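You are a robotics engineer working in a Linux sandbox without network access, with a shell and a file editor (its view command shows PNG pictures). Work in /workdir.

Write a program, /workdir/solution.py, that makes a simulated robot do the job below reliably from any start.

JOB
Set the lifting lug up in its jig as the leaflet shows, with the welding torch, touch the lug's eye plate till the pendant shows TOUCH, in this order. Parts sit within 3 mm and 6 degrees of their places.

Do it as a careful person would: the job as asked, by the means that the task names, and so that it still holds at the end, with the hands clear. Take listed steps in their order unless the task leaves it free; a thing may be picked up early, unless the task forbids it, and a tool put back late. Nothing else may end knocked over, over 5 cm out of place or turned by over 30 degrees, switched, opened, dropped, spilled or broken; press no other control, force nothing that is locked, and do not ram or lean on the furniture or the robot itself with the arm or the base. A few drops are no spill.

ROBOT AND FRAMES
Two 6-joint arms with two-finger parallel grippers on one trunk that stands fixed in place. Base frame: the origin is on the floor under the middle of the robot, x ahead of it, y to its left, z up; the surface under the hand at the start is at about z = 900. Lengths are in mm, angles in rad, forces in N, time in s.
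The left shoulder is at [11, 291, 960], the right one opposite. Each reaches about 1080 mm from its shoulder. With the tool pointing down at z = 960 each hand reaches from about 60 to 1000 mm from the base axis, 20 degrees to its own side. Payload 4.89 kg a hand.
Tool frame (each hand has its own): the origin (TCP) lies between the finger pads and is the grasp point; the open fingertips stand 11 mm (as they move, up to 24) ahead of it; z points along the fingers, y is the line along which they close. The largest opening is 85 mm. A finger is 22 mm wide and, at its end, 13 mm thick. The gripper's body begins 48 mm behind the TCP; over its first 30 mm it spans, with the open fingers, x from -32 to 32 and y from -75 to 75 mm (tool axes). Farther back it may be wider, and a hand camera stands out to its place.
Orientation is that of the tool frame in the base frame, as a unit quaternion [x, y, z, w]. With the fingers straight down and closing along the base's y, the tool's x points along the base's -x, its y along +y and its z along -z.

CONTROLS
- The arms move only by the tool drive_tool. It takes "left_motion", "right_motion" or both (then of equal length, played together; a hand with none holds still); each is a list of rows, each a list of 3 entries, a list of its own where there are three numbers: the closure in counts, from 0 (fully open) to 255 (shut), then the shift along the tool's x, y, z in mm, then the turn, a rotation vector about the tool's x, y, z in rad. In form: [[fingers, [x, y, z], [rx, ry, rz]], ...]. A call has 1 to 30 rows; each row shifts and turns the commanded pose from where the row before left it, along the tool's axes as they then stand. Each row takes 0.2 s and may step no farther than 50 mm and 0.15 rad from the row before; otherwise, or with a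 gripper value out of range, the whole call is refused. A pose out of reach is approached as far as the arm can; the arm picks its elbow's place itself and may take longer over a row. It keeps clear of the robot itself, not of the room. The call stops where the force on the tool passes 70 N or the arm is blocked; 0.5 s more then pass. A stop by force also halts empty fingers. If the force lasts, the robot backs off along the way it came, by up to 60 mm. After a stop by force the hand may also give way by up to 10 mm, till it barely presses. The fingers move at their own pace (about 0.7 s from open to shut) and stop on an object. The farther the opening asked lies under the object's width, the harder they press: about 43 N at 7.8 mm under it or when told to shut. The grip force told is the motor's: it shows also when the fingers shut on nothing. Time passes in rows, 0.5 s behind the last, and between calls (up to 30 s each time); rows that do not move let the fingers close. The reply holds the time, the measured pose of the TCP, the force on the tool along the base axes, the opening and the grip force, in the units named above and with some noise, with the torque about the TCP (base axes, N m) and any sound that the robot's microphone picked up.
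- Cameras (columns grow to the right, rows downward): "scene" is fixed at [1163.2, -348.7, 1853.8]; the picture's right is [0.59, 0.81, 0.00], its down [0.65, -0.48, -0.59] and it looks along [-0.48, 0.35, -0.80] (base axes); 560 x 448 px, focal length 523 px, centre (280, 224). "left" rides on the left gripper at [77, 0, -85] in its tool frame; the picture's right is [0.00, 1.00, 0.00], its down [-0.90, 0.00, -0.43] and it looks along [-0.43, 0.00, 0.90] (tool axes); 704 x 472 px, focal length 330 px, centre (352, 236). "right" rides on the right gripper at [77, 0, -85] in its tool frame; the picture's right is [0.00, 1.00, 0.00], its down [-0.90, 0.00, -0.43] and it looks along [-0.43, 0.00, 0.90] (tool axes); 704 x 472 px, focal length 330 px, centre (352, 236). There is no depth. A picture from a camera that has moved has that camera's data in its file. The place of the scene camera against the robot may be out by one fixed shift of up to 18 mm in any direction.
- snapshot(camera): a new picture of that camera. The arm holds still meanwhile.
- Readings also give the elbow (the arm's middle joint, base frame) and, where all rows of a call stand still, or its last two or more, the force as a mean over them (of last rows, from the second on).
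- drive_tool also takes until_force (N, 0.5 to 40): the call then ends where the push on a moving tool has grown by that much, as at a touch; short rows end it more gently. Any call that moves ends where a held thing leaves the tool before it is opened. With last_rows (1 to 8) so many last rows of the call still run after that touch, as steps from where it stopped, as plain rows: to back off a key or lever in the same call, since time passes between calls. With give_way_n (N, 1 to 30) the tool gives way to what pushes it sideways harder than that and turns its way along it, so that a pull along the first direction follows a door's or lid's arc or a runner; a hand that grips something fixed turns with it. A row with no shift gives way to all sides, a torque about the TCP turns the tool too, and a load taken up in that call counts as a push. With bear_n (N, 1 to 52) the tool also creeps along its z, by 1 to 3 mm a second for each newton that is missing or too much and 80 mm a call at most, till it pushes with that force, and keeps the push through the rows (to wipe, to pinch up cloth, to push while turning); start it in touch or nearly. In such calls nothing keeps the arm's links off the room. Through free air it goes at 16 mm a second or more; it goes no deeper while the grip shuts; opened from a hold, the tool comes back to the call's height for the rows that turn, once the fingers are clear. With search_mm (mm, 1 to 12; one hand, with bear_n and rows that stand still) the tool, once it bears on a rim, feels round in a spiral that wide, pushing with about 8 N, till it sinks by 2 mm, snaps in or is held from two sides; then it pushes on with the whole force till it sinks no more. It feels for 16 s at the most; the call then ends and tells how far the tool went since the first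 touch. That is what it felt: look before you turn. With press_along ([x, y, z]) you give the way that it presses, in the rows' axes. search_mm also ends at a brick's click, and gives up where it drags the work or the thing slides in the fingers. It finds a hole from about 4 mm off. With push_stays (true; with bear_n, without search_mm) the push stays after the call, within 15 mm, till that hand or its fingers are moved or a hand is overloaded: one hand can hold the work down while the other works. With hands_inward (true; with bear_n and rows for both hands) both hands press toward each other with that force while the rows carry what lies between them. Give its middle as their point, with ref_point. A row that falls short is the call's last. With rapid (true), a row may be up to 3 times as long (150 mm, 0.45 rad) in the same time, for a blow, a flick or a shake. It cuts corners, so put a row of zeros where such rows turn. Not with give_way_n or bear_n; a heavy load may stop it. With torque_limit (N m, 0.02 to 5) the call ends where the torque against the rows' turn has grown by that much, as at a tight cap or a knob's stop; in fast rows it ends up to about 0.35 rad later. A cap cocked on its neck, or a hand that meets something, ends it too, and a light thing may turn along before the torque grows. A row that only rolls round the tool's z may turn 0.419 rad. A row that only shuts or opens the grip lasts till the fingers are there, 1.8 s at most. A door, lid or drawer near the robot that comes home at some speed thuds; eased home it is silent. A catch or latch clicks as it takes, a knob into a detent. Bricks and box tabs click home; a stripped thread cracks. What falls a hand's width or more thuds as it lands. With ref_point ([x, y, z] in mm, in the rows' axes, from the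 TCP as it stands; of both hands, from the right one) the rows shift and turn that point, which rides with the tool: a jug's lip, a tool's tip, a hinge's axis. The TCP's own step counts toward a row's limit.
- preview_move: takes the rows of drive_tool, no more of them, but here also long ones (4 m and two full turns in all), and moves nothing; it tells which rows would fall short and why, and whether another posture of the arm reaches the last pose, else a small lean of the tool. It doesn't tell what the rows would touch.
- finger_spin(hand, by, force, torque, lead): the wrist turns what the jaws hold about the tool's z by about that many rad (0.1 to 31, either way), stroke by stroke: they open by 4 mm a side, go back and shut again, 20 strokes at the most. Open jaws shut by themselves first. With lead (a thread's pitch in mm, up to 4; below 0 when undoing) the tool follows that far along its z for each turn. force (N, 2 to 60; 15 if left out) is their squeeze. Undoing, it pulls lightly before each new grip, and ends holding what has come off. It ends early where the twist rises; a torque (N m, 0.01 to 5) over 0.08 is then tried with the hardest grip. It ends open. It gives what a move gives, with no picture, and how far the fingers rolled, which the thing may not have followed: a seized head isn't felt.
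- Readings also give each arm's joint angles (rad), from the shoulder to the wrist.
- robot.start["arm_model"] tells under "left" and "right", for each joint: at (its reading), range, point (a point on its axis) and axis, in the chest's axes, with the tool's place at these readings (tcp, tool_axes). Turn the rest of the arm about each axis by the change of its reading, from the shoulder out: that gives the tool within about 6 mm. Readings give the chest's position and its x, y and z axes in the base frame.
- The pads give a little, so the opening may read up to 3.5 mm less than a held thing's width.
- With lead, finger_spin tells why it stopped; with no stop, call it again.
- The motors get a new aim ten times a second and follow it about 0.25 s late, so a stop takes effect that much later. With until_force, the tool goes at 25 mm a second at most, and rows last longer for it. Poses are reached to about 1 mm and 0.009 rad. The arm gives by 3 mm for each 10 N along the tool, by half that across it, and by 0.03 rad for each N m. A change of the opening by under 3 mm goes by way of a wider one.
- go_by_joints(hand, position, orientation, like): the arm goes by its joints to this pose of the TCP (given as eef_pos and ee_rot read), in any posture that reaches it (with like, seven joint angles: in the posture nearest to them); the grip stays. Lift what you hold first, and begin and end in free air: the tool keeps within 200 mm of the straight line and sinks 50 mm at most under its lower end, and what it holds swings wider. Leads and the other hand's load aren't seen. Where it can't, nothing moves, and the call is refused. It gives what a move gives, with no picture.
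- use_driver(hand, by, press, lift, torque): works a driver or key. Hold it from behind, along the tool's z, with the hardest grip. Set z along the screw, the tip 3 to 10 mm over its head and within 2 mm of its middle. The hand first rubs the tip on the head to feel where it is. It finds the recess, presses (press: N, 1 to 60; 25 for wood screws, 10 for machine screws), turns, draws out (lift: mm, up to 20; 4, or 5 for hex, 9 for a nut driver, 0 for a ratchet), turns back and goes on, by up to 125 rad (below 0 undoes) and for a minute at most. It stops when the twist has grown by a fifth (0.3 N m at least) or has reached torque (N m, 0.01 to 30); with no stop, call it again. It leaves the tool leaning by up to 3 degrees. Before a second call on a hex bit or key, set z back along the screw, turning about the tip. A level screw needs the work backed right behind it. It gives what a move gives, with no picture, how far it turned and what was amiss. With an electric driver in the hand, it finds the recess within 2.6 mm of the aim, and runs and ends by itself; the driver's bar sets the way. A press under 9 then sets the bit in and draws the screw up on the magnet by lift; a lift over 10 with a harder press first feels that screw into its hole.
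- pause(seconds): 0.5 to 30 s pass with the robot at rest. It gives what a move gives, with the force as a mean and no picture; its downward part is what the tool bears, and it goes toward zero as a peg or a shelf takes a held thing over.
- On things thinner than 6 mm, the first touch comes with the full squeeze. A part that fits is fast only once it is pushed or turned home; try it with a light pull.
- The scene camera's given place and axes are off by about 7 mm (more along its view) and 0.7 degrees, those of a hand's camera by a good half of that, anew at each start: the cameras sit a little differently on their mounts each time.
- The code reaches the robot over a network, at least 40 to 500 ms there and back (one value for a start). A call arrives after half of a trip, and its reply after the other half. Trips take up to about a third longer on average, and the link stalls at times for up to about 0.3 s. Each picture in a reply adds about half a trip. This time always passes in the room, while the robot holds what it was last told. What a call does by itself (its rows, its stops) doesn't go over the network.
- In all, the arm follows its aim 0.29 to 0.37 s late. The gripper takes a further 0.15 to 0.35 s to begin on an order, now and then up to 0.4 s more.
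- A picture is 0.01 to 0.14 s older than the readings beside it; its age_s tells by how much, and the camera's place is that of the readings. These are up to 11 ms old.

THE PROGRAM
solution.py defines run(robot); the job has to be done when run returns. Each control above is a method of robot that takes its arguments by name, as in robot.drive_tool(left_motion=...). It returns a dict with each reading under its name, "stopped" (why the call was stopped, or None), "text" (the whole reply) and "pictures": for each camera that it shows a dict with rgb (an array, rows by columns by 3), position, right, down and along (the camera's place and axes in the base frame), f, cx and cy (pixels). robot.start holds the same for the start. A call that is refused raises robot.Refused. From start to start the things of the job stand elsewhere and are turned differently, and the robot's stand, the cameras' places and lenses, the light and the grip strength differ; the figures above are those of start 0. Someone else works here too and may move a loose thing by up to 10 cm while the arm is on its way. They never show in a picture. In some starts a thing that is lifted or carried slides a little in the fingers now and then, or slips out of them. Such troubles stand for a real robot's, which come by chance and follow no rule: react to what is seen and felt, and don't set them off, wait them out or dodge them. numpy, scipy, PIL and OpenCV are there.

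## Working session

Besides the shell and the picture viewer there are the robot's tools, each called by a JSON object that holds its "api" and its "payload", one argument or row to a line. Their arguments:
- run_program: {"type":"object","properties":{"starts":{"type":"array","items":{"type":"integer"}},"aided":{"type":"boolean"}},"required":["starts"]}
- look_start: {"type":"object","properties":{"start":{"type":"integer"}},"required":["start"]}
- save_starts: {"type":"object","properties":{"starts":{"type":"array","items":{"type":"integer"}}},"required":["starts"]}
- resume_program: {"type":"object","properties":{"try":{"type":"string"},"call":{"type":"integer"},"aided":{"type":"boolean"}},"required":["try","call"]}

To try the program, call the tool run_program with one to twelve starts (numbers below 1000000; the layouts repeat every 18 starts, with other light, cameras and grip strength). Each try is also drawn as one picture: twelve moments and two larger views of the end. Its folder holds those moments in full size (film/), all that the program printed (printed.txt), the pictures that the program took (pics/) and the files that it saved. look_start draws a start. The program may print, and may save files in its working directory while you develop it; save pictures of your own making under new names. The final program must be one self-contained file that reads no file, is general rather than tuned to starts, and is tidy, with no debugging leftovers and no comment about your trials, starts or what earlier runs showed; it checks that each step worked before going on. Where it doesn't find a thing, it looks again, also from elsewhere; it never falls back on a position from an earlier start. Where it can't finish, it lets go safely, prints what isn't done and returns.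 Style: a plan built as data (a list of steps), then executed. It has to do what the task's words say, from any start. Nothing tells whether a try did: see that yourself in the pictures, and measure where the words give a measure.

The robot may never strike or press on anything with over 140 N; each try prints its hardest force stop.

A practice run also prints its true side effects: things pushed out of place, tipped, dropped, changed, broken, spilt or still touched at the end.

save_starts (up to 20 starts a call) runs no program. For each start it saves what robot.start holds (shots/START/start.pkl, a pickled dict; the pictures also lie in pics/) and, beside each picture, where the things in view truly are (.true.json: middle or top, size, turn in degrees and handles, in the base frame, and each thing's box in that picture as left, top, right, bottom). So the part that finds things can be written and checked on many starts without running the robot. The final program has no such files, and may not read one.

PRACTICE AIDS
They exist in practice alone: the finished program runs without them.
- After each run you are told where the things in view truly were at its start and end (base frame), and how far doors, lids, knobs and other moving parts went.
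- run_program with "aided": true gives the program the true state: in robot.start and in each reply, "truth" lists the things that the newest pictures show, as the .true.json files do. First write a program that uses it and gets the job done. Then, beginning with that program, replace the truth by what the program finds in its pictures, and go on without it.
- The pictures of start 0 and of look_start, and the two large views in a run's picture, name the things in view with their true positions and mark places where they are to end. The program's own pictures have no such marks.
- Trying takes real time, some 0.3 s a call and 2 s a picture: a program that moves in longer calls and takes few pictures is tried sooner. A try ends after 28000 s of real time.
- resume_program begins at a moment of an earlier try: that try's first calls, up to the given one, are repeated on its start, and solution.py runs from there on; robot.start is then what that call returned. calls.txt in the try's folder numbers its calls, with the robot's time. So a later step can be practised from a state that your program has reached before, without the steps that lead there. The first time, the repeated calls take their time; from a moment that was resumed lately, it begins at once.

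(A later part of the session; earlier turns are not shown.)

{"api": "run_program", "payload": {
  "starts": [505,506,507,508,509,510,1302,1305]
}}

```text
start 505: the program ran to its end; ended at 702 s after 270 calls; force stops 0; side effects: none; picture: runs/042_start505/film.png
truly, at the start (base frame, mm): lug jig middle [585.0, 115.0, 946.0], turned -90.0 degrees; slotted pad middle [538.0, -36.0, 917.0], turned 65.0 degrees; eye plate middle [633.0, -205.0, 949.0], turned -90.0 degrees; gusset middle [633.0, -52.0, 929.0], turned 0.0 degrees; gusset middle [633.0, -112.0, 929.0], turned 0.0 degrees; locating pin middle [561.0, -215.0, 930.0], turned -90.0 degrees; welding torch middle [954.0, 188.0, 917.0], turned 118.0 degrees; parts board middle [585.0, -150.0, 915.0], turned -90.0 degrees; leaflet middle [582.0, 455.0, 1033.0], turned -90.0 degrees; arc enable button middle [732.0, -224.0, 961.0], slid to -0.0 (shut 0.0, open 2.0); clear button middle [733.0, -259.0, 963.0], slid to -0.0 (shut 0.0, open 2.0); gas test button middle [735.0, -294.0, 961.0], slid to -0.0 (shut 0.0, open 2.0); wire jog button middle [736.0, -329.0, 961.0], slid to -0.0 (shut 0.0, open 2.0); voltage trim knob middle [772.0, -214.0, 971.0], turned to -0.0 degrees (shut -90.0, open 90.0); steel base plate middle [741.0, 253.0, 905.0], turned -90.0 degrees
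truly, at the end (base frame, mm): lug jig middle [585.0, 115.0, 946.0], turned -90.0 degrees; slotted pad middle [575.0, 115.0, 920.0], turned 90.0 degrees; eye plate middle [575.0, 115.0, 955.0], turned -90.0 degrees; gusset middle [560.0, 115.0, 936.0], turned 180.0 degrees; gusset middle [590.0, 115.0, 936.0], turned 0.0 degrees; locating pin middle [600.0, 115.0, 972.0], turned -90.0 degrees; welding torch middle [951.0, 188.0, 917.0], turned 111.0 degrees; parts board middle [585.0, -150.0, 915.0], turned -90.0 degrees; clear button middle [733.0, -259.0, 963.0], slid to -0.0 (shut 0.0, open 2.0); arc enable button middle [732.0, -224.0, 961.0], slid to -0.0 (shut 0.0, open 2.0); gas test button middle [735.0, -294.0, 961.0], slid to -0.0 (shut 0.0, open 2.0); wire jog button middle [736.0, -329.0, 961.0], slid to -0.0 (shut 0.0, open 2.0)
truly, parts that move: arc enable button slides from 0 (shut) to 2 (open) mm: -0 at the start, -0 to -0 on the way, -0 at the end; clear button slides from 0 (shut) to 2 (open) mm: -0 at the start, -0 to -0 on the way, -0 at the end; gas test button slides from 0 (shut) to 2 (open) mm: -0 at the start, -0 to -0 on the way, -0 at the end; wire jog button slides from 0 (shut) to 2 (open) mm: -0 at the start, -0 to -0 on the way, -0 at the end; voltage trim knob turns from -90 (shut) to 90 (open) degrees: -0 at the start, -0 to -0 on the way, -0 at the end; pendant power switch turns from -12 (shut) to 12 (open) degrees: 12 at the start, 12 to 12 on the way, 12 at the end; jog direction switch turns from -12 (shut) to 12 (open) degrees: -12 at the start, -12 to -12 on the way, -12 at the end; emergency stop button slides from 0 (shut) to 5 (open) mm: 0 at the start, 0 to 0 on the way, 0 at the end
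calls 270 pics 62 real 950 cpu 138

start 506: the program ran to its end; ended at 682 s after 266 calls; force stops 0; side effects: none; picture: runs/042_start506/film.png
truly, at the start (base frame, mm): lug jig middle [585.0, 15.0, 946.0], turned -90.0 degrees; slotted pad middle [514.0, -153.0, 920.0], turned 179.0 degrees; eye plate middle [633.0, -305.0, 949.0], turned -90.0 degrees; gusset middle [633.0, -152.0, 929.0], turned 0.0 degrees; gusset middle [633.0, -212.0, 929.0], turned 0.0 degrees; locating pin middle [561.0, -314.0, 930.0], turned -90.0 degrees; welding torch middle [954.0, 88.0, 917.0], turned 118.0 degrees; leaflet middle [585.0, 355.0, 1033.0], turned -90.0 degrees; parts board middle [585.0, -250.0, 915.0], turned -90.0 degrees; arc enable button middle [732.0, -324.0, 961.0], slid to -0.0 (shut 0.0, open 2.0); clear button middle [733.0, -359.0, 963.0], slid to -0.0 (shut 0.0, open 2.0); gas test button middle [735.0, -394.0, 961.0], slid to -0.0 (shut 0.0, open 2.0); steel base plate middle [740.0, 153.0, 905.0], turned -90.0 degrees; wire jog button middle [736.0, -429.0, 961.0], slid to -0.0 (shut 0.0, open 2.0); voltage trim knob middle [772.0, -314.0, 971.0], turned to -0.0 degrees (shut -90.0, open 90.0); short stop pin middle [729.0, 270.0, 910.0], turned -90.0 degrees
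truly, at the end (base frame, mm): lug jig middle [585.0, 15.0, 946.0], turned -90.0 degrees; slotted pad middle [575.0, 15.0, 920.0], turned -90.0 degrees; eye plate middle [575.0, 15.0, 955.0], turned -90.0 degrees; gusset middle [560.0, 15.0, 936.0], turned -180.0 degrees; gusset middle [590.0, 15.0, 936.0], turned 0.0 degrees; locating pin middle [600.0, 15.0, 972.0], turned -90.0 degrees; welding torch middle [952.0, 89.0, 917.0], turned 109.0 degrees; parts board middle [585.0, -251.0, 915.0], turned -90.0 degrees; arc enable button middle [732.0, -324.0, 961.0], slid to -0.0 (shut 0.0, open 2.0)
truly, parts that move: arc enable button slides from 0 (shut) to 2 (open) mm: -0 at the start, -0 to -0 on the way, -0 at the end; clear button slides from 0 (shut) to 2 (open) mm: -0 at the start, -0 to -0 on the way, -0 at the end; gas test button slides from 0 (shut) to 2 (open) mm: -0 at the start, -0 to -0 on the way, -0 at the end; wire jog button slides from 0 (shut) to 2 (open) mm: -0 at the start, -0 to -0 on the way, -0 at the end; voltage trim knob turns from -90 (shut) to 90 (open) degrees: -0 at the start, -0 to -0 on the way, -0 at the end; jog direction switch turns from -12 (shut) to 12 (open) degrees: -12 at the start, -12 to -12 on the way, -12 at the end; pendant power switch turns from -12 (shut) to 12 (open) degrees: 12 at the start, 12 to 12 on the way, 12 at the end; torch trigger turns from 0 (shut) to 9 (open) degrees: -0 at the start, -0 to -0 on the way, -0 at the end
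calls 266 pics 62 real 890 cpu 135

start 507: the program ran to its end; ended at 688 s after 275 calls; force stops 0; side effects: none; picture: runs/042_start507/film.png
truly, at the start (base frame, mm): lug jig middle [535.0, 115.0, 946.0], turned -90.0 degrees; slotted pad middle [456.0, -146.0, 912.0], turned -179.0 degrees; eye plate middle [583.0, -205.0, 949.0], turned -90.0 degrees; gusset middle [583.0, -52.0, 929.0], turned 0.0 degrees; gusset middle [583.0, -112.0, 929.0], turned 0.0 degrees; locating pin middle [511.0, -215.0, 930.0], turned -90.0 degrees; welding torch middle [904.0, 188.0, 917.0], turned 118.0 degrees; arc enable button middle [682.0, -224.0, 961.0], slid to -0.0 (shut 0.0, open 2.0); clear button middle [683.0, -259.0, 963.0], slid to -0.0 (shut 0.0, open 2.0); parts board middle [535.0, -150.0, 915.0], turned -90.0 degrees; gas test button middle [685.0, -294.0, 961.0], slid to -0.0 (shut 0.0, open 2.0); voltage trim knob middle [722.0, -214.0, 971.0], turned to -0.0 degrees (shut -90.0, open 90.0); wire jog button middle [686.0, -329.0, 961.0], slid to -0.0 (shut 0.0, open 2.0); leaflet middle [535.0, 455.0, 1033.0], turned -90.0 degrees; pendant power switch middle [762.0, -214.0, 964.0], turned to 12.0 degrees (shut -12.0, open 12.0); jog direction switch middle [727.0, -331.0, 964.0], turned to -12.0 degrees (shut -12.0, open 12.0)
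truly, at the end (base frame, mm): lug jig middle [535.0, 115.0, 946.0], turned -90.0 degrees; slotted pad middle [525.0, 115.0, 920.0], turned 90.0 degrees; eye plate middle [525.0, 115.0, 955.0], turned -90.0 degrees; gusset middle [510.0, 115.0, 936.0], turned 180.0 degrees; gusset middle [540.0, 115.0, 936.0], turned 0.0 degrees; locating pin middle [550.0, 115.0, 972.0], turned -91.0 degrees; welding torch middle [902.0, 188.0, 917.0], turned 113.0 degrees; parts board middle [535.0, -150.0, 915.0], turned -90.0 degrees; clear button middle [683.0, -259.0, 963.0], slid to -0.0 (shut 0.0, open 2.0); arc enable button middle [682.0, -224.0, 961.0], slid to -0.0 (shut 0.0, open 2.0); gas test button middle [685.0, -294.0, 961.0], slid to -0.0 (shut 0.0, open 2.0); wire jog button middle [686.0, -329.0, 961.0], slid to -0.0 (shut 0.0, open 2.0); voltage trim knob middle [722.0, -214.0, 971.0], turned to -0.0 degrees (shut -90.0, open 90.0); leaflet middle [535.0, 455.0, 1033.0], turned -90.0 degrees; jog direction switch middle [727.0, -331.0, 964.0], turned to -12.0 degrees (shut -12.0, open 12.0)
truly, parts that move: arc enable button slides from 0 (shut) to 2 (open) mm: -0 at the start, -0 to -0 on the way, -0 at the end; clear button slides from 0 (shut) to 2 (open) mm: -0 at the start, -0 to -0 on the way, -0 at the end; gas test button slides from 0 (shut) to 2 (open) mm: -0 at the start, -0 to -0 on the way, -0 at the end; voltage trim knob turns from -90 (shut) to 90 (open) degrees: -0 at the start, -0 to -0 on the way, -0 at the end; wire jog button slides from 0 (shut) to 2 (open) mm: -0 at the start, -0 to -0 on the way, -0 at the end; pendant power switch turns from -12 (shut) to 12 (open) degrees: 12 at the start, 12 to 12 on the way, 12 at the end; jog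 direction switch turns from -12 (shut) to 12 (open) degrees: -12 at the start, -12 to -12 on the way, -12 at the end; emergency stop button slides from 0 (shut) to 5 (open) mm: 0 at the start, 0 to 0 on the way, 0 at the end
calls 275 pics 62 real 943 cpu 135

start 508: the program ran to its end; ended at 990 s after 348 calls; force stops 0; side effects: none; picture: runs/042_start508/film.png
truly, at the start (base frame, mm): lug jig middle [485.0, 65.0, 946.0], turned -90.0 degrees; slotted pad middle [439.0, -164.0, 920.0], turned 48.0 degrees; eye plate middle [550.0, -262.0, 949.0], turned -86.0 degrees; gusset middle [540.0, -110.0, 929.0], turned 4.0 degrees; gusset middle [544.0, -169.0, 929.0], turned 4.0 degrees; locating pin middle [479.0, -276.0, 930.0], turned -86.0 degrees; welding torch middle [854.0, 138.0, 917.0], turned 118.0 degrees; arc enable button middle [632.0, -274.0, 961.0], slid to -0.0 (shut 0.0, open 2.0); clear button middle [633.0, -309.0, 963.0], slid to -0.0 (shut 0.0, open 2.0); voltage trim knob middle [672.0, -264.0, 971.0], turned to -0.0 degrees (shut -90.0, open 90.0); parts board middle [498.0, -211.0, 915.0], turned -86.0 degrees; gas test button middle [635.0, -344.0, 961.0], slid to -0.0 (shut 0.0, open 2.0); wire jog button middle [636.0, -379.0, 961.0], slid to -0.0 (shut 0.0, open 2.0); pendant power switch middle [712.0, -264.0, 964.0], turned to 12.0 degrees (shut -12.0, open 12.0); control pendant middle [681.0, -325.0, 933.0], turned -88.0 degrees; jog direction switch middle [677.0, -381.0, 964.0], turned to -12.0 degrees (shut -12.0, open 12.0)
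truly, at the end (base frame, mm): lug jig middle [485.0, 65.0, 946.0], turned -90.0 degrees; slotted pad middle [475.0, 65.0, 920.0], turned -90.0 degrees; eye plate middle [475.0, 64.0, 955.0], turned 90.0 degrees; gusset middle [460.0, 64.0, 936.0], turned -180.0 degrees; gusset middle [490.0, 65.0, 936.0], turned 0.0 degrees; locating pin middle [500.0, 65.0, 972.0], turned -90.0 degrees; welding torch middle [851.0, 138.0, 917.0], turned 112.0 degrees; parts board middle [499.0, -211.0, 915.0], turned -86.0 degrees; arc enable button middle [632.0, -274.0, 961.0], slid to -0.0 (shut 0.0, open 2.0); clear button middle [633.0, -309.0, 963.0], slid to -0.0 (shut 0.0, open 2.0); gas test button middle [635.0, -344.0, 961.0], slid to -0.0 (shut 0.0, open 2.0); voltage trim knob middle [672.0, -264.0, 971.0], turned to -0.0 degrees (shut -90.0, open 90.0); wire jog button middle [636.0, -379.0, 961.0], slid to -0.0 (shut 0.0, open 2.0); jog direction switch middle [677.0, -381.0, 964.0], turned to -12.0 degrees (shut -12.0, open 12.0); pendant power switch middle [712.0, -264.0, 964.0], turned to 12.0 degrees (shut -12.0, open 12.0); control pendant middle [681.0, -325.0, 933.0], turned -88.0 degrees
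truly, parts that move: arc enable button slides from 0 (shut) to 2 (open) mm: -0 at the start, -0 to -0 on the way, -0 at the end; clear button slides from 0 (shut) to 2 (open) mm: -0 at the start, -0 to -0 on the way, -0 at the end; voltage trim knob turns from -90 (shut) to 90 (open) degrees: -0 at the start, -0 to -0 on the way, -0 at the end; gas test button slides from 0 (shut) to 2 (open) mm: -0 at the start, -0 to -0 on the way, -0 at the end; wire jog button slides from 0 (shut) to 2 (open) mm: -0 at the start, -0 to -0 on the way, -0 at the end; pendant power switch turns from -12 (shut) to 12 (open) degrees: 12 at the start, 12 to 12 on the way, 12 at the end; jog direction switch turns from -12 (shut) to 12 (open) degrees: -12 at the start, -12 to -12 on the way, -12 at the end; emergency stop button slides from 0 (shut) to 5 (open) mm: 0 at the start, 0 to 0 on the way, 0 at the end
trouble (stand a gusset on the other side): the thing slipped out of the fingers
calls 348 pics 83 real 1255 cpu 213

start 509: the program ran to its end; ended at 803 s after 277 calls; force stops 0; side effects: none; picture: runs/042_start509/film.png
truly, at the start (base frame, mm): lug jig middle [585.0, 65.0, 946.0], turned -90.0 degrees; slotted pad middle [523.0, -143.0, 920.0], turned 137.0 degrees; eye plate middle [633.0, -255.0, 949.0], turned -90.0 degrees; gusset middle [633.0, -102.0, 929.0], turned 0.0 degrees; gusset middle [633.0, -162.0, 929.0], turned 0.0 degrees; locating pin middle [561.0, -264.0, 930.0], turned -90.0 degrees; welding torch middle [954.0, 138.0, 917.0], turned 118.0 degrees; parts board middle [585.0, -200.0, 915.0], turned -90.0 degrees; arc enable button middle [732.0, -274.0, 961.0], slid to -0.0 (shut 0.0, open 2.0); clear button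 middle [733.0, -309.0, 963.0], slid to -0.0 (shut 0.0, open 2.0); voltage trim knob middle [772.0, -264.0, 971.0], turned to -0.0 degrees (shut -90.0, open 90.0); gas test button middle [735.0, -344.0, 961.0], slid to -0.0 (shut 0.0, open 2.0); wire jog button middle [736.0, -379.0, 961.0], slid to -0.0 (shut 0.0, open 2.0); leaflet middle [585.0, 405.0, 1033.0], turned -90.0 degrees
truly, at the end (base frame, mm): lug jig middle [585.0, 64.0, 946.0], turned -90.0 degrees; slotted pad middle [574.0, 64.0, 920.0], turned 90.0 degrees; eye plate middle [574.0, 65.0, 955.0], turned 90.0 degrees; gusset middle [559.0, 65.0, 936.0], turned -180.0 degrees; gusset middle [590.0, 64.0, 936.0], turned 0.0 degrees; locating pin middle [599.0, 65.0, 972.0], turned -90.0 degrees; welding torch middle [951.0, 139.0, 917.0], turned 110.0 degrees; parts board middle [585.0, -198.0, 915.0], turned -90.0 degrees; arc enable button middle [732.0, -274.0, 961.0], slid to -0.0 (shut 0.0, open 2.0); clear button middle [733.0, -309.0, 963.0], slid to -0.0 (shut 0.0, open 2.0)
truly, parts that move: arc enable button slides from 0 (shut) to 2 (open) mm: -0 at the start, -0 to -0 on the way, -0 at the end; clear button slides from 0 (shut) to 2 (open) mm: -0 at the start, -0 to -0 on the way, -0 at the end; voltage trim knob turns from -90 (shut) to 90 (open) degrees: -0 at the start, -0 to -0 on the way, -0 at the end; gas test button slides from 0 (shut) to 2 (open) mm: -0 at the start, -0 to -0 on the way, -0 at the end; wire jog button slides from 0 (shut) to 2 (open) mm: -0 at the start, -0 to -0 on the way, -0 at the end; pendant power switch turns from -12 (shut) to 12 (open) degrees: 12 at the start, 12 to 12 on the way, 12 at the end; emergency stop button slides from 0 (shut) to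 5 (open) mm: 0 at the start, 0 to 0 on the way, 0 at the end; jog direction switch turns from -12 (shut) to 12 (open) degrees: -12 at the start, -12 to -12 on the way, -12 at the end
calls 277 pics 65 real 1010 cpu 144

start 510: the program ran to its end; ended at 992 s after 353 calls; force stops 0; side effects: none; picture: runs/042_start510/film.png
truly, at the start (base frame, mm): lug jig middle [545.0, 154.0, 946.0], turned 117.0 degrees; slotted pad middle [472.0, -17.0, 920.0], turned 92.0 degrees; eye plate middle [583.0, -155.0, 949.0], turned -90.0 degrees; gusset middle [583.0, -2.0, 929.0], turned 0.0 degrees; gusset middle [583.0, -62.0, 929.0], turned 0.0 degrees; locating pin middle [511.0, -165.0, 930.0], turned -90.0 degrees; welding torch middle [904.0, 238.0, 917.0], turned 118.0 degrees; leaflet middle [535.0, 505.0, 1033.0], turned -90.0 degrees; parts board middle [535.0, -100.0, 915.0], turned -90.0 degrees; arc enable button middle [682.0, -174.0, 961.0], slid to -0.0 (shut 0.0, open 2.0); steel base plate middle [691.0, 303.0, 905.0], turned -90.0 degrees; clear button middle [683.0, -209.0, 963.0], slid to -0.0 (shut 0.0, open 2.0); upright steel tab middle [732.0, 295.0, 929.0], turned -90.0 degrees; short stop pin middle [679.0, 420.0, 910.0], turned -90.0 degrees; gas test button middle [685.0, -244.0, 961.0], slid to -0.0 (shut 0.0, open 2.0); voltage trim knob middle [722.0, -164.0, 971.0], turned to -0.0 degrees (shut -90.0, open 90.0)
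truly, at the end (base frame, mm): lug jig middle [545.0, 154.0, 946.0], turned 117.0 degrees; slotted pad middle [554.0, 159.0, 920.0], turned 117.0 degrees; eye plate middle [554.0, 159.0, 955.0], turned -63.0 degrees; gusset middle [568.0, 166.0, 936.0], turned 27.0 degrees; gusset middle [540.0, 152.0, 936.0], turned -153.0 degrees; locating pin middle [532.0, 147.0, 972.0], turned 117.0 degrees; welding torch middle [902.0, 238.0, 917.0], turned 112.0 degrees; parts board middle [535.0, -100.0, 915.0], turned -90.0 degrees; clear button middle [683.0, -209.0, 963.0], slid to -0.0 (shut 0.0, open 2.0); gas test button middle [685.0, -244.0, 961.0], slid to -0.0 (shut 0.0, open 2.0); wire jog button middle [686.0, -279.0, 961.0], slid to -0.0 (shut 0.0, open 2.0); arc enable button middle [682.0, -174.0, 961.0], slid to -0.0 (shut 0.0, open 2.0); leaflet middle [535.0, 505.0, 1033.0], turned -90.0 degrees; voltage trim knob middle [722.0, -164.0, 971.0], turned to -0.0 degrees (shut -90.0, open 90.0); jog direction switch middle [727.0, -281.0, 964.0], turned to -12.0 degrees (shut -12.0, open 12.0)
truly, parts that move: arc enable button slides from 0 (shut) to 2 (open) mm: -0 at the start, -0 to -0 on the way, -0 at the end; clear button slides from 0 (shut) to 2 (open) mm: -0 at the start, -0 to -0 on the way, -0 at the end; gas test button slides from 0 (shut) to 2 (open) mm: -0 at the start, -0 to -0 on the way, -0 at the end; voltage trim knob turns from -90 (shut) to 90 (open) degrees: -0 at the start, -0 to -0 on the way, -0 at the end; wire jog button slides from 0 (shut) to 2 (open) mm: -0 at the start, -0 to -0 on the way, -0 at the end; pendant power switch turns from -12 (shut) to 12 (open) degrees: 12 at the start, 12 to 12 on the way, 12 at the end;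 jog direction switch turns from -12 (shut) to 12 (open) degrees: -12 at the start, -12 to -12 on the way, -12 at the end; emergency stop button slides from 0 (shut) to 5 (open) mm: 0 at the start, 0 to 0 on the way, 0 at the end
trouble (stand a gusset between the eye plate and the post): the thing slipped out of the fingers
calls 353 pics 85 real 1231 cpu 188

start 1302: the program ran to its end; ended at 746 s after 293 calls; force stops 0; side effects: none; picture: runs/042_start1302/film.png
truly, at the start (base frame, mm): lug jig middle [545.0, 154.0, 946.0], turned 117.0 degrees; slotted pad middle [472.0, -17.0, 920.0], turned 93.0 degrees; eye plate middle [583.0, -155.0, 949.0], turned -90.0 degrees; gusset middle [583.0, -2.0, 929.0], turned 0.0 degrees; gusset middle [583.0, -62.0, 929.0], turned 0.0 degrees; locating pin middle [511.0, -164.0, 930.0], turned -90.0 degrees; welding torch middle [904.0, 238.0, 917.0], turned 118.0 degrees; leaflet middle [535.0, 505.0, 1033.0], turned -90.0 degrees; short stop pin middle [679.0, 420.0, 910.0], turned -90.0 degrees; steel base plate middle [690.0, 303.0, 905.0], turned -90.0 degrees; upright steel tab middle [732.0, 295.0, 929.0], turned -90.0 degrees; red welding magnet middle [780.0, 332.0, 943.0], turned 0.0 degrees; parts board middle [535.0, -100.0, 915.0], turned -90.0 degrees; arc enable button middle [682.0, -174.0, 961.0], slid to -0.0 (shut 0.0, open 2.0); clear button middle [683.0, -209.0, 963.0], slid to -0.0 (shut 0.0, open 2.0); welding pliers middle [890.0, 580.0, 1007.0], turned -13.0 degrees
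truly, at the end (base frame, mm): lug jig middle [545.0, 154.0, 946.0], turned 117.0 degrees; slotted pad middle [554.0, 159.0, 920.0], turned -63.0 degrees; eye plate middle [554.0, 158.0, 955.0], turned 117.0 degrees; gusset middle [567.0, 165.0, 936.0], turned 27.0 degrees; gusset middle [541.0, 152.0, 936.0], turned -153.0 degrees; locating pin middle [511.0, -165.0, 930.0], turned -90.0 degrees; welding torch middle [904.0, 238.0, 917.0], turned 118.0 degrees; steel base plate middle [690.0, 303.0, 905.0], turned -90.0 degrees; upright steel tab middle [732.0, 295.0, 929.0], turned -90.0 degrees; parts board middle [535.0, -101.0, 915.0], turned -90.0 degrees; red welding magnet middle [780.0, 332.0, 943.0], turned 0.0 degrees; torch nozzle middle [837.0, 97.0, 917.0], turned 118.0 degrees; short stop pin middle [679.0, 420.0, 910.0], turned -90.0 degrees; arc enable button middle [682.0, -174.0, 961.0], slid to -0.0 (shut 0.0, open 2.0); voltage trim knob middle [722.0, -164.0, 971.0], turned to -0.0 degrees (shut -90.0, open 90.0); leaflet middle [535.0, 505.0, 1033.0], turned -90.0 degrees
truly, parts that move: arc enable button slides from 0 (shut) to 2 (open) mm: -0 at the start, -0 to -0 on the way, -0 at the end; clear button slides from 0 (shut) to 2 (open) mm: -0 at the start, -0 to -0 on the way, -0 at the end; voltage trim knob turns from -90 (shut) to 90 (open) degrees: -0 at the start, -0 to -0 on the way, -0 at the end; gas test button slides from 0 (shut) to 2 (open) mm: -0 at the start, -0 to -0 on the way, -0 at the end; pendant power switch turns from -12 (shut) to 12 (open) degrees: 12 at the start, 12 to 12 on the way, 12 at the end; jog direction switch turns from -12 (shut) to 12 (open) degrees: -12 at the start, -12 to -12 on the way, -12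 at the end; emergency stop button slides from 0 (shut) to 5 (open) mm: 0 at the start, 0 to 0 on the way, 0 at the end; wire jog button slides from 0 (shut) to 2 (open) mm: -0 at the start, -0 to -0 on the way, -0 at the end
trouble (stand the eye plate in the long slot): staged drop
trouble (stand a gusset on the other side): staged drop
calls 293 pics 73 real 945 cpu 197

start 1305: the program ran to its end; ended at 952 s after 372 calls; force stops 0; side effects: none; picture: runs/042_start1305/film.png
truly, at the start (base frame, mm): lug jig middle [525.0, 140.0, 946.0], turned 14.0 degrees; slotted pad middle [473.0, -64.0, 920.0], turned -108.0 degrees; eye plate middle [583.0, -205.0, 949.0], turned -90.0 degrees; gusset middle [583.0, -52.0, 929.0], turned 0.0 degrees; gusset middle [583.0, -112.0, 929.0], turned 0.0 degrees; locating pin middle [511.0, -215.0, 930.0], turned -90.0 degrees; welding torch middle [904.0, 188.0, 917.0], turned 118.0 degrees; arc enable button middle [682.0, -224.0, 961.0], slid to -0.0 (shut 0.0, open 2.0); clear button middle [683.0, -259.0, 963.0], slid to -0.0 (shut 0.0, open 2.0); leaflet middle [535.0, 455.0, 1033.0], turned -90.0 degrees; gas test button middle [685.0, -294.0, 961.0], slid to -0.0 (shut 0.0, open 2.0); parts board middle [535.0, -150.0, 915.0], turned -90.0 degrees; voltage trim knob middle [722.0, -214.0, 971.0], turned to -0.0 degrees (shut -90.0, open 90.0); wire jog button middle [686.0, -329.0, 961.0], slid to -0.0 (shut 0.0, open 2.0); jog direction switch middle [727.0, -331.0, 964.0], turned to -12.0 degrees (shut -12.0, open 12.0); control pendant middle [731.0, -275.0, 933.0], turned -88.0 degrees
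truly, at the end (base frame, mm): lug jig middle [525.0, 140.0, 946.0], turned 14.0 degrees; slotted pad middle [527.0, 130.0, 920.0], turned 14.0 degrees; eye plate middle [527.0, 130.0, 955.0], turned -166.0 degrees; gusset middle [531.0, 115.0, 936.0], turned -76.0 degrees; gusset middle [523.0, 145.0, 936.0], turned 104.0 degrees; locating pin middle [521.0, 154.0, 972.0], turned 16.0 degrees; welding torch middle [904.0, 188.0, 917.0], turned 118.0 degrees; steel base plate middle [691.0, 253.0, 905.0], turned -90.0 degrees; upright steel tab middle [732.0, 245.0, 929.0], turned -90.0 degrees; red welding magnet middle [780.0, 282.0, 943.0], turned 0.0 degrees; short stop pin middle [679.0, 370.0, 910.0], turned -90.0 degrees; leaflet middle [535.0, 455.0, 1033.0], turned -90.0 degrees; parts board middle [535.0, -151.0, 915.0], turned -90.0 degrees; torch nozzle middle [837.0, 46.0, 917.0], turned 118.0 degrees; torch trigger middle [914.0, 191.0, 917.0], turned to -0.0 degrees (shut 0.0, open 9.0); arc enable button middle [682.0, -224.0, 961.0], slid to -0.0 (shut 0.0, open 2.0)
truly, parts that move: arc enable button slides from 0 (shut) to 2 (open) mm: -0 at the start, -0 to -0 on the way, -0 at the end; clear button slides from 0 (shut) to 2 (open) mm: -0 at the start, -0 to -0 on the way, -0 at the end; gas test button slides from 0 (shut) to 2 (open) mm: -0 at the start, -0 to -0 on the way, -0 at the end; voltage trim knob turns from -90 (shut) to 90 (open) degrees: -0 at the start, -0 to -0 on the way, -0 at the end; wire jog button slides from 0 (shut) to 2 (open) mm: -0 at the start, -0 to -0 on the way, -0 at the end; jog direction switch turns from -12 (shut) to 12 (open) degrees: -12 at the start, -12 to -12 on the way, -12 at the end; pendant power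 switch turns from -12 (shut) to 12 (open) degrees: 12 at the start, 12 to 12 on the way, 12 at the end; emergency stop button slides from 0 (shut) to 5 (open) mm: 0 at the start, 0 to 0 on the way, 0 at the end
trouble (stand a gusset between the eye plate and the post): staged drop
trouble (push the pin through the eye plate and the post): staged drop
calls 372 pics 79 real 1229 cpu 230
```

```bash
cd /workdir; cat dev/build.sh; wc -l dev/p*.py; ls runs | tail -5; grep -h "shows_touch" runs/042*/log.txt runs/042/*/log.txt 2>/dev/null | head -40
```

```text
#!/bin/bash
# build.sh [final]: joins the parts into solution.py, with the debug wrapper unless "final"
cd /workdir; cat dev/p[1-7]_*.py > solution.py
[ "$1" = final ] || cat dev/dbg.py $1 >> solution.py
python3 -m py_compile solution.py && rm -rf __pycache__
   247 dev/p1_geo.py
   406 dev/p2_vision.py
   261 dev/p3_motion.py
   330 dev/p4_cell.py
   494 dev/p5_steps.py
   257 dev/p6_torch.py
    37 dev/p7_plan.py
    14 dev/plan_t.py
    36 dev/plan_t2.py
    28 dev/plan_t3.py
  2110 total
042_start506
042_start507
042_start508
042_start509
042_start510
  shows_touch: True tip in eye [ 0.4  0.  21.4] (9s)
  shows_touch: True tip in eye [-0.3 -0.2 19.9] (10s)
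  shows_touch: True tip in eye [-0.3  0.5 19.2] (13s)
  shows_touch: True tip in eye [ 1.3  1.3 19.6] (12s)
  shows_touch: True tip in eye [ 0.  -0.7 19. ] (10s)
  shows_touch: True tip in eye [-8.3 -0.1 18.9] (10s)
```

```bash
cd /workdir; cat dev/p1_geo.py dev/p7_plan.py
```

```text
"""Sets a lifting lug up in its jig and touches its eye plate with the welding torch.

Things are found by fitting edge models to the hand cameras' pictures; the cameras are
calibrated on the holes of the bench. Lengths are in mm, angles in degrees, forces in N.
A pose is a 4 x 4 matrix in the base frame.
"""
import itertools
from collections import Counter, namedtuple
from contextlib import suppress
from functools import lru_cache

import cv2
import numpy as np
from numpy.linalg import inv, norm
from scipy.ndimage import maximum_filter
from scipy.optimize import least_squares
from scipy.spatial import ConvexHull
from scipy.spatial.transform import Rotation


class Failed(Exception):
    """A step did not work out."""


# ---------------------------------------------------------------- geometry

def pose(x=0.0, y=0.0, z=0.0, yaw=0.0, pitch=0.0, roll=0.0):
    T = np.eye(4)
    T[:3, :3] = Rotation.from_euler("ZYX", [yaw, pitch, roll], degrees=True).as_matrix()
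    T[:3, 3] = x, y, z
    return T


def twist(v):
    """The pose of a shift and a rotation vector (rad)."""
    T = np.eye(4)
    T[:3, :3] = Rotation.from_rotvec(v[3:]).as_matrix()
    T[:3, 3] = v[:3]
    return T


def untwist(T):
    return np.r_[T[:3, 3], Rotation.from_matrix(T[:3, :3]).as_rotvec()]


def put(T, points):
    return np.asarray(points, float) @ T[:3, :3].T + T[:3, 3]


def placed(T, point):
    """T's attitude at another point."""
    T = T.copy()
    T[:3, 3] = point
    return T


def shifted(T, by):
    return placed(T, T[:3, 3] + by)


def between(A, B, share):
    return A @ twist(untwist(inv(A) @ B) * share)


def apart(A, B):
    """Distance and angle between two poses."""
    v = untwist(inv(A) @ B)
    return norm(v[:3]), np.degrees(norm(v[3:]))


def heading(v):
    return np.degrees(np.arctan2(v[1], v[0]))


def unit(v):
    return v / (norm(v, axis=-1, keepdims=True) + 1e-12)


def box(xs, ys, zs):
    return np.array(list(itertools.product(xs, ys, zs)), float)


def circle(r, x=0.0, y=0.0, n=20, start=0, end=360):
    a = np.radians(np.linspace(start, end, n, endpoint=end - start < 360))
    return np.c_[x + r * np.cos(a), y + r * np.sin(a)]


def rectangle(length, width, x=0.0, y=0.0):
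    return np.array([[1, 1], [-1, 1], [-1, -1], [1, -1]]) * [length / 2, width / 2] + [x, y]


def prism(outline, axis, *levels):
    """A flat outline set at each of these levels along an axis."""
    return np.vstack([np.insert(np.array(outline, float), axis, v, axis=1) for v in levels])


def rod(a, b, ra, rb=None):
    """A cylinder or cone from a to b."""
    a, b = np.array(a, float), np.array(b, float)
    across = np.linalg.svd((b - a)[None])[2][1:]
    ring = circle(1.0, n=24) @ across
    return np.vstack([a + ra * ring, b + (rb or ra) * ring])


class Shape:
    """Convex solids with openings, kept as face planes and as points along the edges.

    An opening is an outline, the axis that it goes through and its two levels on that axis.
    Of rounded solids only the flanks are looked for, of hidden ones nothing.
    """

    def __init__(self, solids, openings=(), rounded=(), hidden=(), step=3.0):
        self.hulls, self.corners, edges = [], [], []
        for k, points in enumerate([*solids, *rounded, *hidden]):
            hull = ConvexHull(points)
            self.hulls.append(np.unique(hull.equations.round(6), axis=0))
            self.corners.append(points[hull.vertices])
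            normals = hull.equations[:, :3]
            for i, (face, neighbours) in enumerate(zip(hull.simplices, hull.neighbors)):
                for corner, j in enumerate(neighbours):
                    bend = normals[i] @ normals[j]
                    if j > i and bend < 0.9999:
                        shown = k < len(solids) + (bend > 0.8) * len(rounded)
                        edges.append((*points[np.delete(face, corner)], normals[i], normals[j], shown))
        for outline, axis, levels in openings:
            for side, level in zip((-1, 1), levels):
                rim, out = prism(outline, axis, level), side * np.eye(3)[axis]
                edges += [(a, b, out, 0 * out, True) for a, b in zip(rim, np.roll(rim, 1, 0))]
        rows = []
        for a, b, n1, n2, shown in edges:
            length = norm(b - a)
            n = int(np.ceil(length / step))
            rows += [np.r_[a + (b - a) * (i + 0.5) / n, (b - a) / length, n1, n2, shown * length / n]
                     for i in range(n)]
        self.points, self.along, self.n1, self.n2, length = np.split(np.array(rows), [3, 6, 9, 12], 1)
        self.length = length[:, 0]
        self.sharp = (self.n1 * self.n2).sum(1) < 0.8
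        self.skin = np.vstack([self.points, *self.corners])
        self.balls = np.array([[*c.mean(0), norm(c - c.mean(0), axis=1).max()] for c in self.corners])
        self.middle = (self.skin.min(0) + self.skin.max(0)) / 2
        self.radius = norm(self.skin - self.middle, axis=1).max()

    def distance(self, points):
        """How far each point is outside the shape (at least)."""
        return np.min([(points @ h[:, :3].T + h[:, 3]).max(1) for h in self.hulls], axis=0)

    def hides(self, points, eye):
        """Which of the points the shape hides from the eye."""
        hit = np.zeros(len(points), bool)
        if not len(points):
            return hit
        rays, reach, middle = unit(eye - points), norm(eye - points, axis=1), points.mean(0)
        aside = norm(np.cross(self.balls[:, :3] - middle, unit(eye - middle)), axis=1)
        for h in itertools.compress(self.hulls, aside < self.balls[:, 3] + norm(points - middle, axis=1).max()):
            rate = rays @ h[:, :3].T + 1e-9
            t = -(points @ h[:, :3].T + h[:, 3]) / rate
            enter = np.where(rate < 0, t, 0.0).max(1).clip(0)
            leave = np.where(rate > 0, t, np.inf).min(1)
            hit |= np.minimum(leave, reach) - enter > 0.3
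        return hit


def clearance(bodies, obstacles, enough=30.0):
    """The smallest gap between two lists of (shape, pose)."""
    gap = enough
    for (a, A), (b, B) in itertools.product(bodies, obstacles):
        if norm(put(A, a.middle) - put(B, b.middle)) - a.radius - b.radius < gap:
            for p, q, T in ((a, b, inv(B) @ A), (b, a, inv(A) @ B)):
                points = put(T, p.skin)
                near = ((points > q.skin.min(0) - gap) & (points < q.skin.max(0) + gap)).all(1)
                if near.any():
                    gap = min(gap, q.distance(points[near]).min())
    return gap


# ---------------------------------------------------------------- the things

BENCH = 900.0
HOLE_PITCH = 50.8
UP = np.array([0.0, 0.0, 1.0])

JIG = Shape([box((-80, 80), (-65, 65), (2, 15.3)), box((-18, 18), (36, 56), (15.3, 92.3))]
            + [np.vstack([rod((x, -10, 15.3), (x, -10, 25), 5), rod((x, -10, 25), (x, -10, 30), 3.3)])
               for x in (-38, 38)], [(circle(8.3, 0, 72.5), 1, (36, 56))])
PAD = Shape([box((-50, 50), (-28, 28), (-4, 4))],
            [(o, 2, (-4, 4)) for o in (circle(5.2, -38), circle(5.2, 38), rectangle(24.4, 6.6),
                                       rectangle(5.4, 12.4, 0, -15), rectangle(5.4, 12.4, 0, 15))])
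# The upright plates have their origin in the middle of the shoulder, the pin under its head.
EYE = Shape([prism([(-26, 0), (26, 0), *circle(22, 0, 48, 13, 0, 180)], 1, -3, 3),
             box((-12, 12), (-3, 3), (-7.6, 0))], [(circle(8.3, 0, 48), 1, (-3, 3))], step=2)
GUSSET = Shape([prism([(-11.5, 0), (11.5, 0), (11.5, 12), (-1.5, 30), (-11.5, 30)], 1, -2.5, 2.5),
                box((-6, 6), (-2.5, 2.5), (-7.6, 0))], step=1.5)
PIN = Shape([np.vstack([rod((-21.8, 0, 0), (-19.8, 0, 0), 12, 14), rod((-19.8, 0, 0), (0, 0, 0), 14)]),
             np.vstack([rod((0, 0, 0), (74, 0, 0), 8), rod((74, 0, 0), (78, 0, 0), 8, 5.6)])])
BOARD = Shape([box((-130, 130), (-85, 85), (0, 8))]
              + [box((x - 4, x + 4), (-75, -5), (8, 16)) for x in (-95, -45)]
              + [box((23, 87), ys, (8, 26)) for ys in ((34, 44.3), (51.7, 62))]
              + [box(xs, (32, 64), (8, 22)) for xs in ((-111.5, -101.2), (-94.8, -41.2), (-34.8, -24.5))],
              hidden=[box((50, 80), (y - 4, y + 4), (8, 29)) for y in (-35, -4)], step=4)
PENDANT = Shape([box((-77, 77), (-60, 60), (0, 60))], [(rectangle(60, 17, -4, 6), 2, (0, 67))],
                hidden=[rod((54, 42, 60), (54, 42, 88), 17), rod((-60, 0, 60), (-60, 0, 84), 12),
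                        box((-69, 69), (-52, 52), (60, 66))], step=4)
LEAFLET = Shape([prism([(-96, 0), (-93, 0), (56, 263), (53, 265)], 0, -210, 210),
                 box((-210, 210), (-93, 94), (0, 3))]
                + [prism([(-91, 3), (85, 3), (21, 202)], 0, x - 1.5, x + 1.5) for x in (-125, 125)], step=6)
ANGLE = Shape([box((-110, 94), (-79, -3), (0, 9.5)),
               prism([*circle(29, 91, 29, 7, -90, 90), *circle(29, -91, 29, 7, 90, 270)], 1, -3, 3)],
              hidden=[box((-46, -28), (3, 92), (0, 87)), rod((-125, -53, 0), (-125, -53, 43), 13)], step=5)


def along_nozzle(s):
    return np.array([-175.6, 22.7, 0.0]) + s * unit(np.array([-1.0, 1.0, 0.0]))


# The torch lies along x from its handle, with the neck bent toward y.
WIRE_TIP = along_nozzle(82.3)
TORCH = Shape([np.vstack([rod(along_nozzle(18), along_nozzle(53), 11.7), rod(along_nozzle(53), along_nozzle(73), 11.7, 8.3)]),
               rod(along_nozzle(9), along_nozzle(18), 12.4)],
              rounded=[rod((-85, 0, 0), (52, 0, 0), 17.3, 18.3), rod((52, 0, 0), (70, 0, 0), 18.3, 13),
                       rod((70, 0, 0), (130, 0, 0), 13, 11), rod((-85, 0, 0), (-103, 0, 0), 11.7),
                       rod((-103, 0, 0), (-142, 0, 0), 8), rod((-142, 0, 0), (-157, 5, 0), 8),
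                       rod((-157, 5, 0), along_nozzle(0), 8), rod(along_nozzle(0), along_nozzle(9), 12.4)],
              hidden=[box((-75, -20), (15, 29), (-7, 7))])
NOZZLE = Shape([rod(along_nozzle(0), WIRE_TIP, 12, 8)])
DISPLAY = Shape([box((-34, 26), (-2.5, 14.5), (66, 67))])
PATCH = Shape([box((-90, 90), (-90, 90), (25, 30))], step=30)
TABLE = Shape([box((250, 1300), (-700, 900), (-40, 0))], step=2000)


def finger_reach(width):
    """How far the fingertips stand ahead of the TCP at this opening."""
    return np.sqrt(57.15 ** 2 - (width / 2 - 5) ** 2) - 32.1


@lru_cache(None)
def gripper(width):
    tip, y = finger_reach(width), width / 2
    side = [prism([(y, tip), (y + 7, tip), (y + 13, tip - 7), (y + 13, tip - 38), (y, tip - 38)], 0, -11, 11),
            prism([(y + 6, tip - 38), (y + 30, tip - 38), (75, -36), (75, -95), (y + 6, tip - 58)], 0, -14, 14),
            prism([(y - 1, tip - 47), (y + 12, tip - 41), (y + 14, tip - 52), (20, -70), (5, -65)], 0, -20, 20),
            box((-17, 17), (55, 75), (-95, -36))]
    body = [np.vstack([box((-11, 11), (-38, 38), (-48,)), box((-39, 39), (-44, 44), (-100, -150))]),
            box((-57, -32), (-19, 19), (-130, -85))]
    return Shape(side + [s * [1, -1, 1] for s in side] + body, step=5)


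CAMERA_BODY = Shape([box((36, 100), (-24, 24), (-117, -81))], step=5)


# ---------------------------------------------------------------- the plan

# A step is done once its goal is reached: for a part, as long as it is seen to sit in its place.
Step = namedtuple("Step", "goal what action arguments")
PLAN = [
    Step("survey", "find the things on the bench", survey, ()),
    Step("pad", "set the pad on the dowels", set_part, ("pad",)),
    Step("eye plate", "stand the eye plate in the long slot", set_part, ("eye plate",)),
    Step("inner gusset", "stand a gusset between the eye plate and the post", set_part, ("inner gusset",)),
    Step("outer gusset", "stand a gusset on the other side", set_part, ("outer gusset",)),
    Step("pin", "push the pin through the eye plate and the post", set_pin, ()),
    Step("torch", "take the torch", take_torch, ()),
    Step("touch", "touch the eye plate till the pendant shows TOUCH", touch_eye_plate, ()),
    Step("torch back", "put the torch back", put_torch_back, ()),
    Step("clear", "look the lug over and take the hands clear", finish, ()),
]
TRIES = 12


def run(robot):
    cell, tries = Cell(robot), Counter()
    while left_to_do := [step for step in PLAN if step.goal not in cell.achieved]:
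        step = left_to_do[0]
        tries[step.goal] += 1
        if tries[step.goal] > TRIES:
            give_up(cell)
            print("not done:", "; ".join(step.what for step in left_to_do))
            return
        try:
            step.action(cell, *step.arguments)
            cell.reached |= {step.goal} - set(PARTS)
        except Exception as trouble:
            cell.troubled = True
            print(f"trouble ({step.what}): {trouble}")
    print("done")
```

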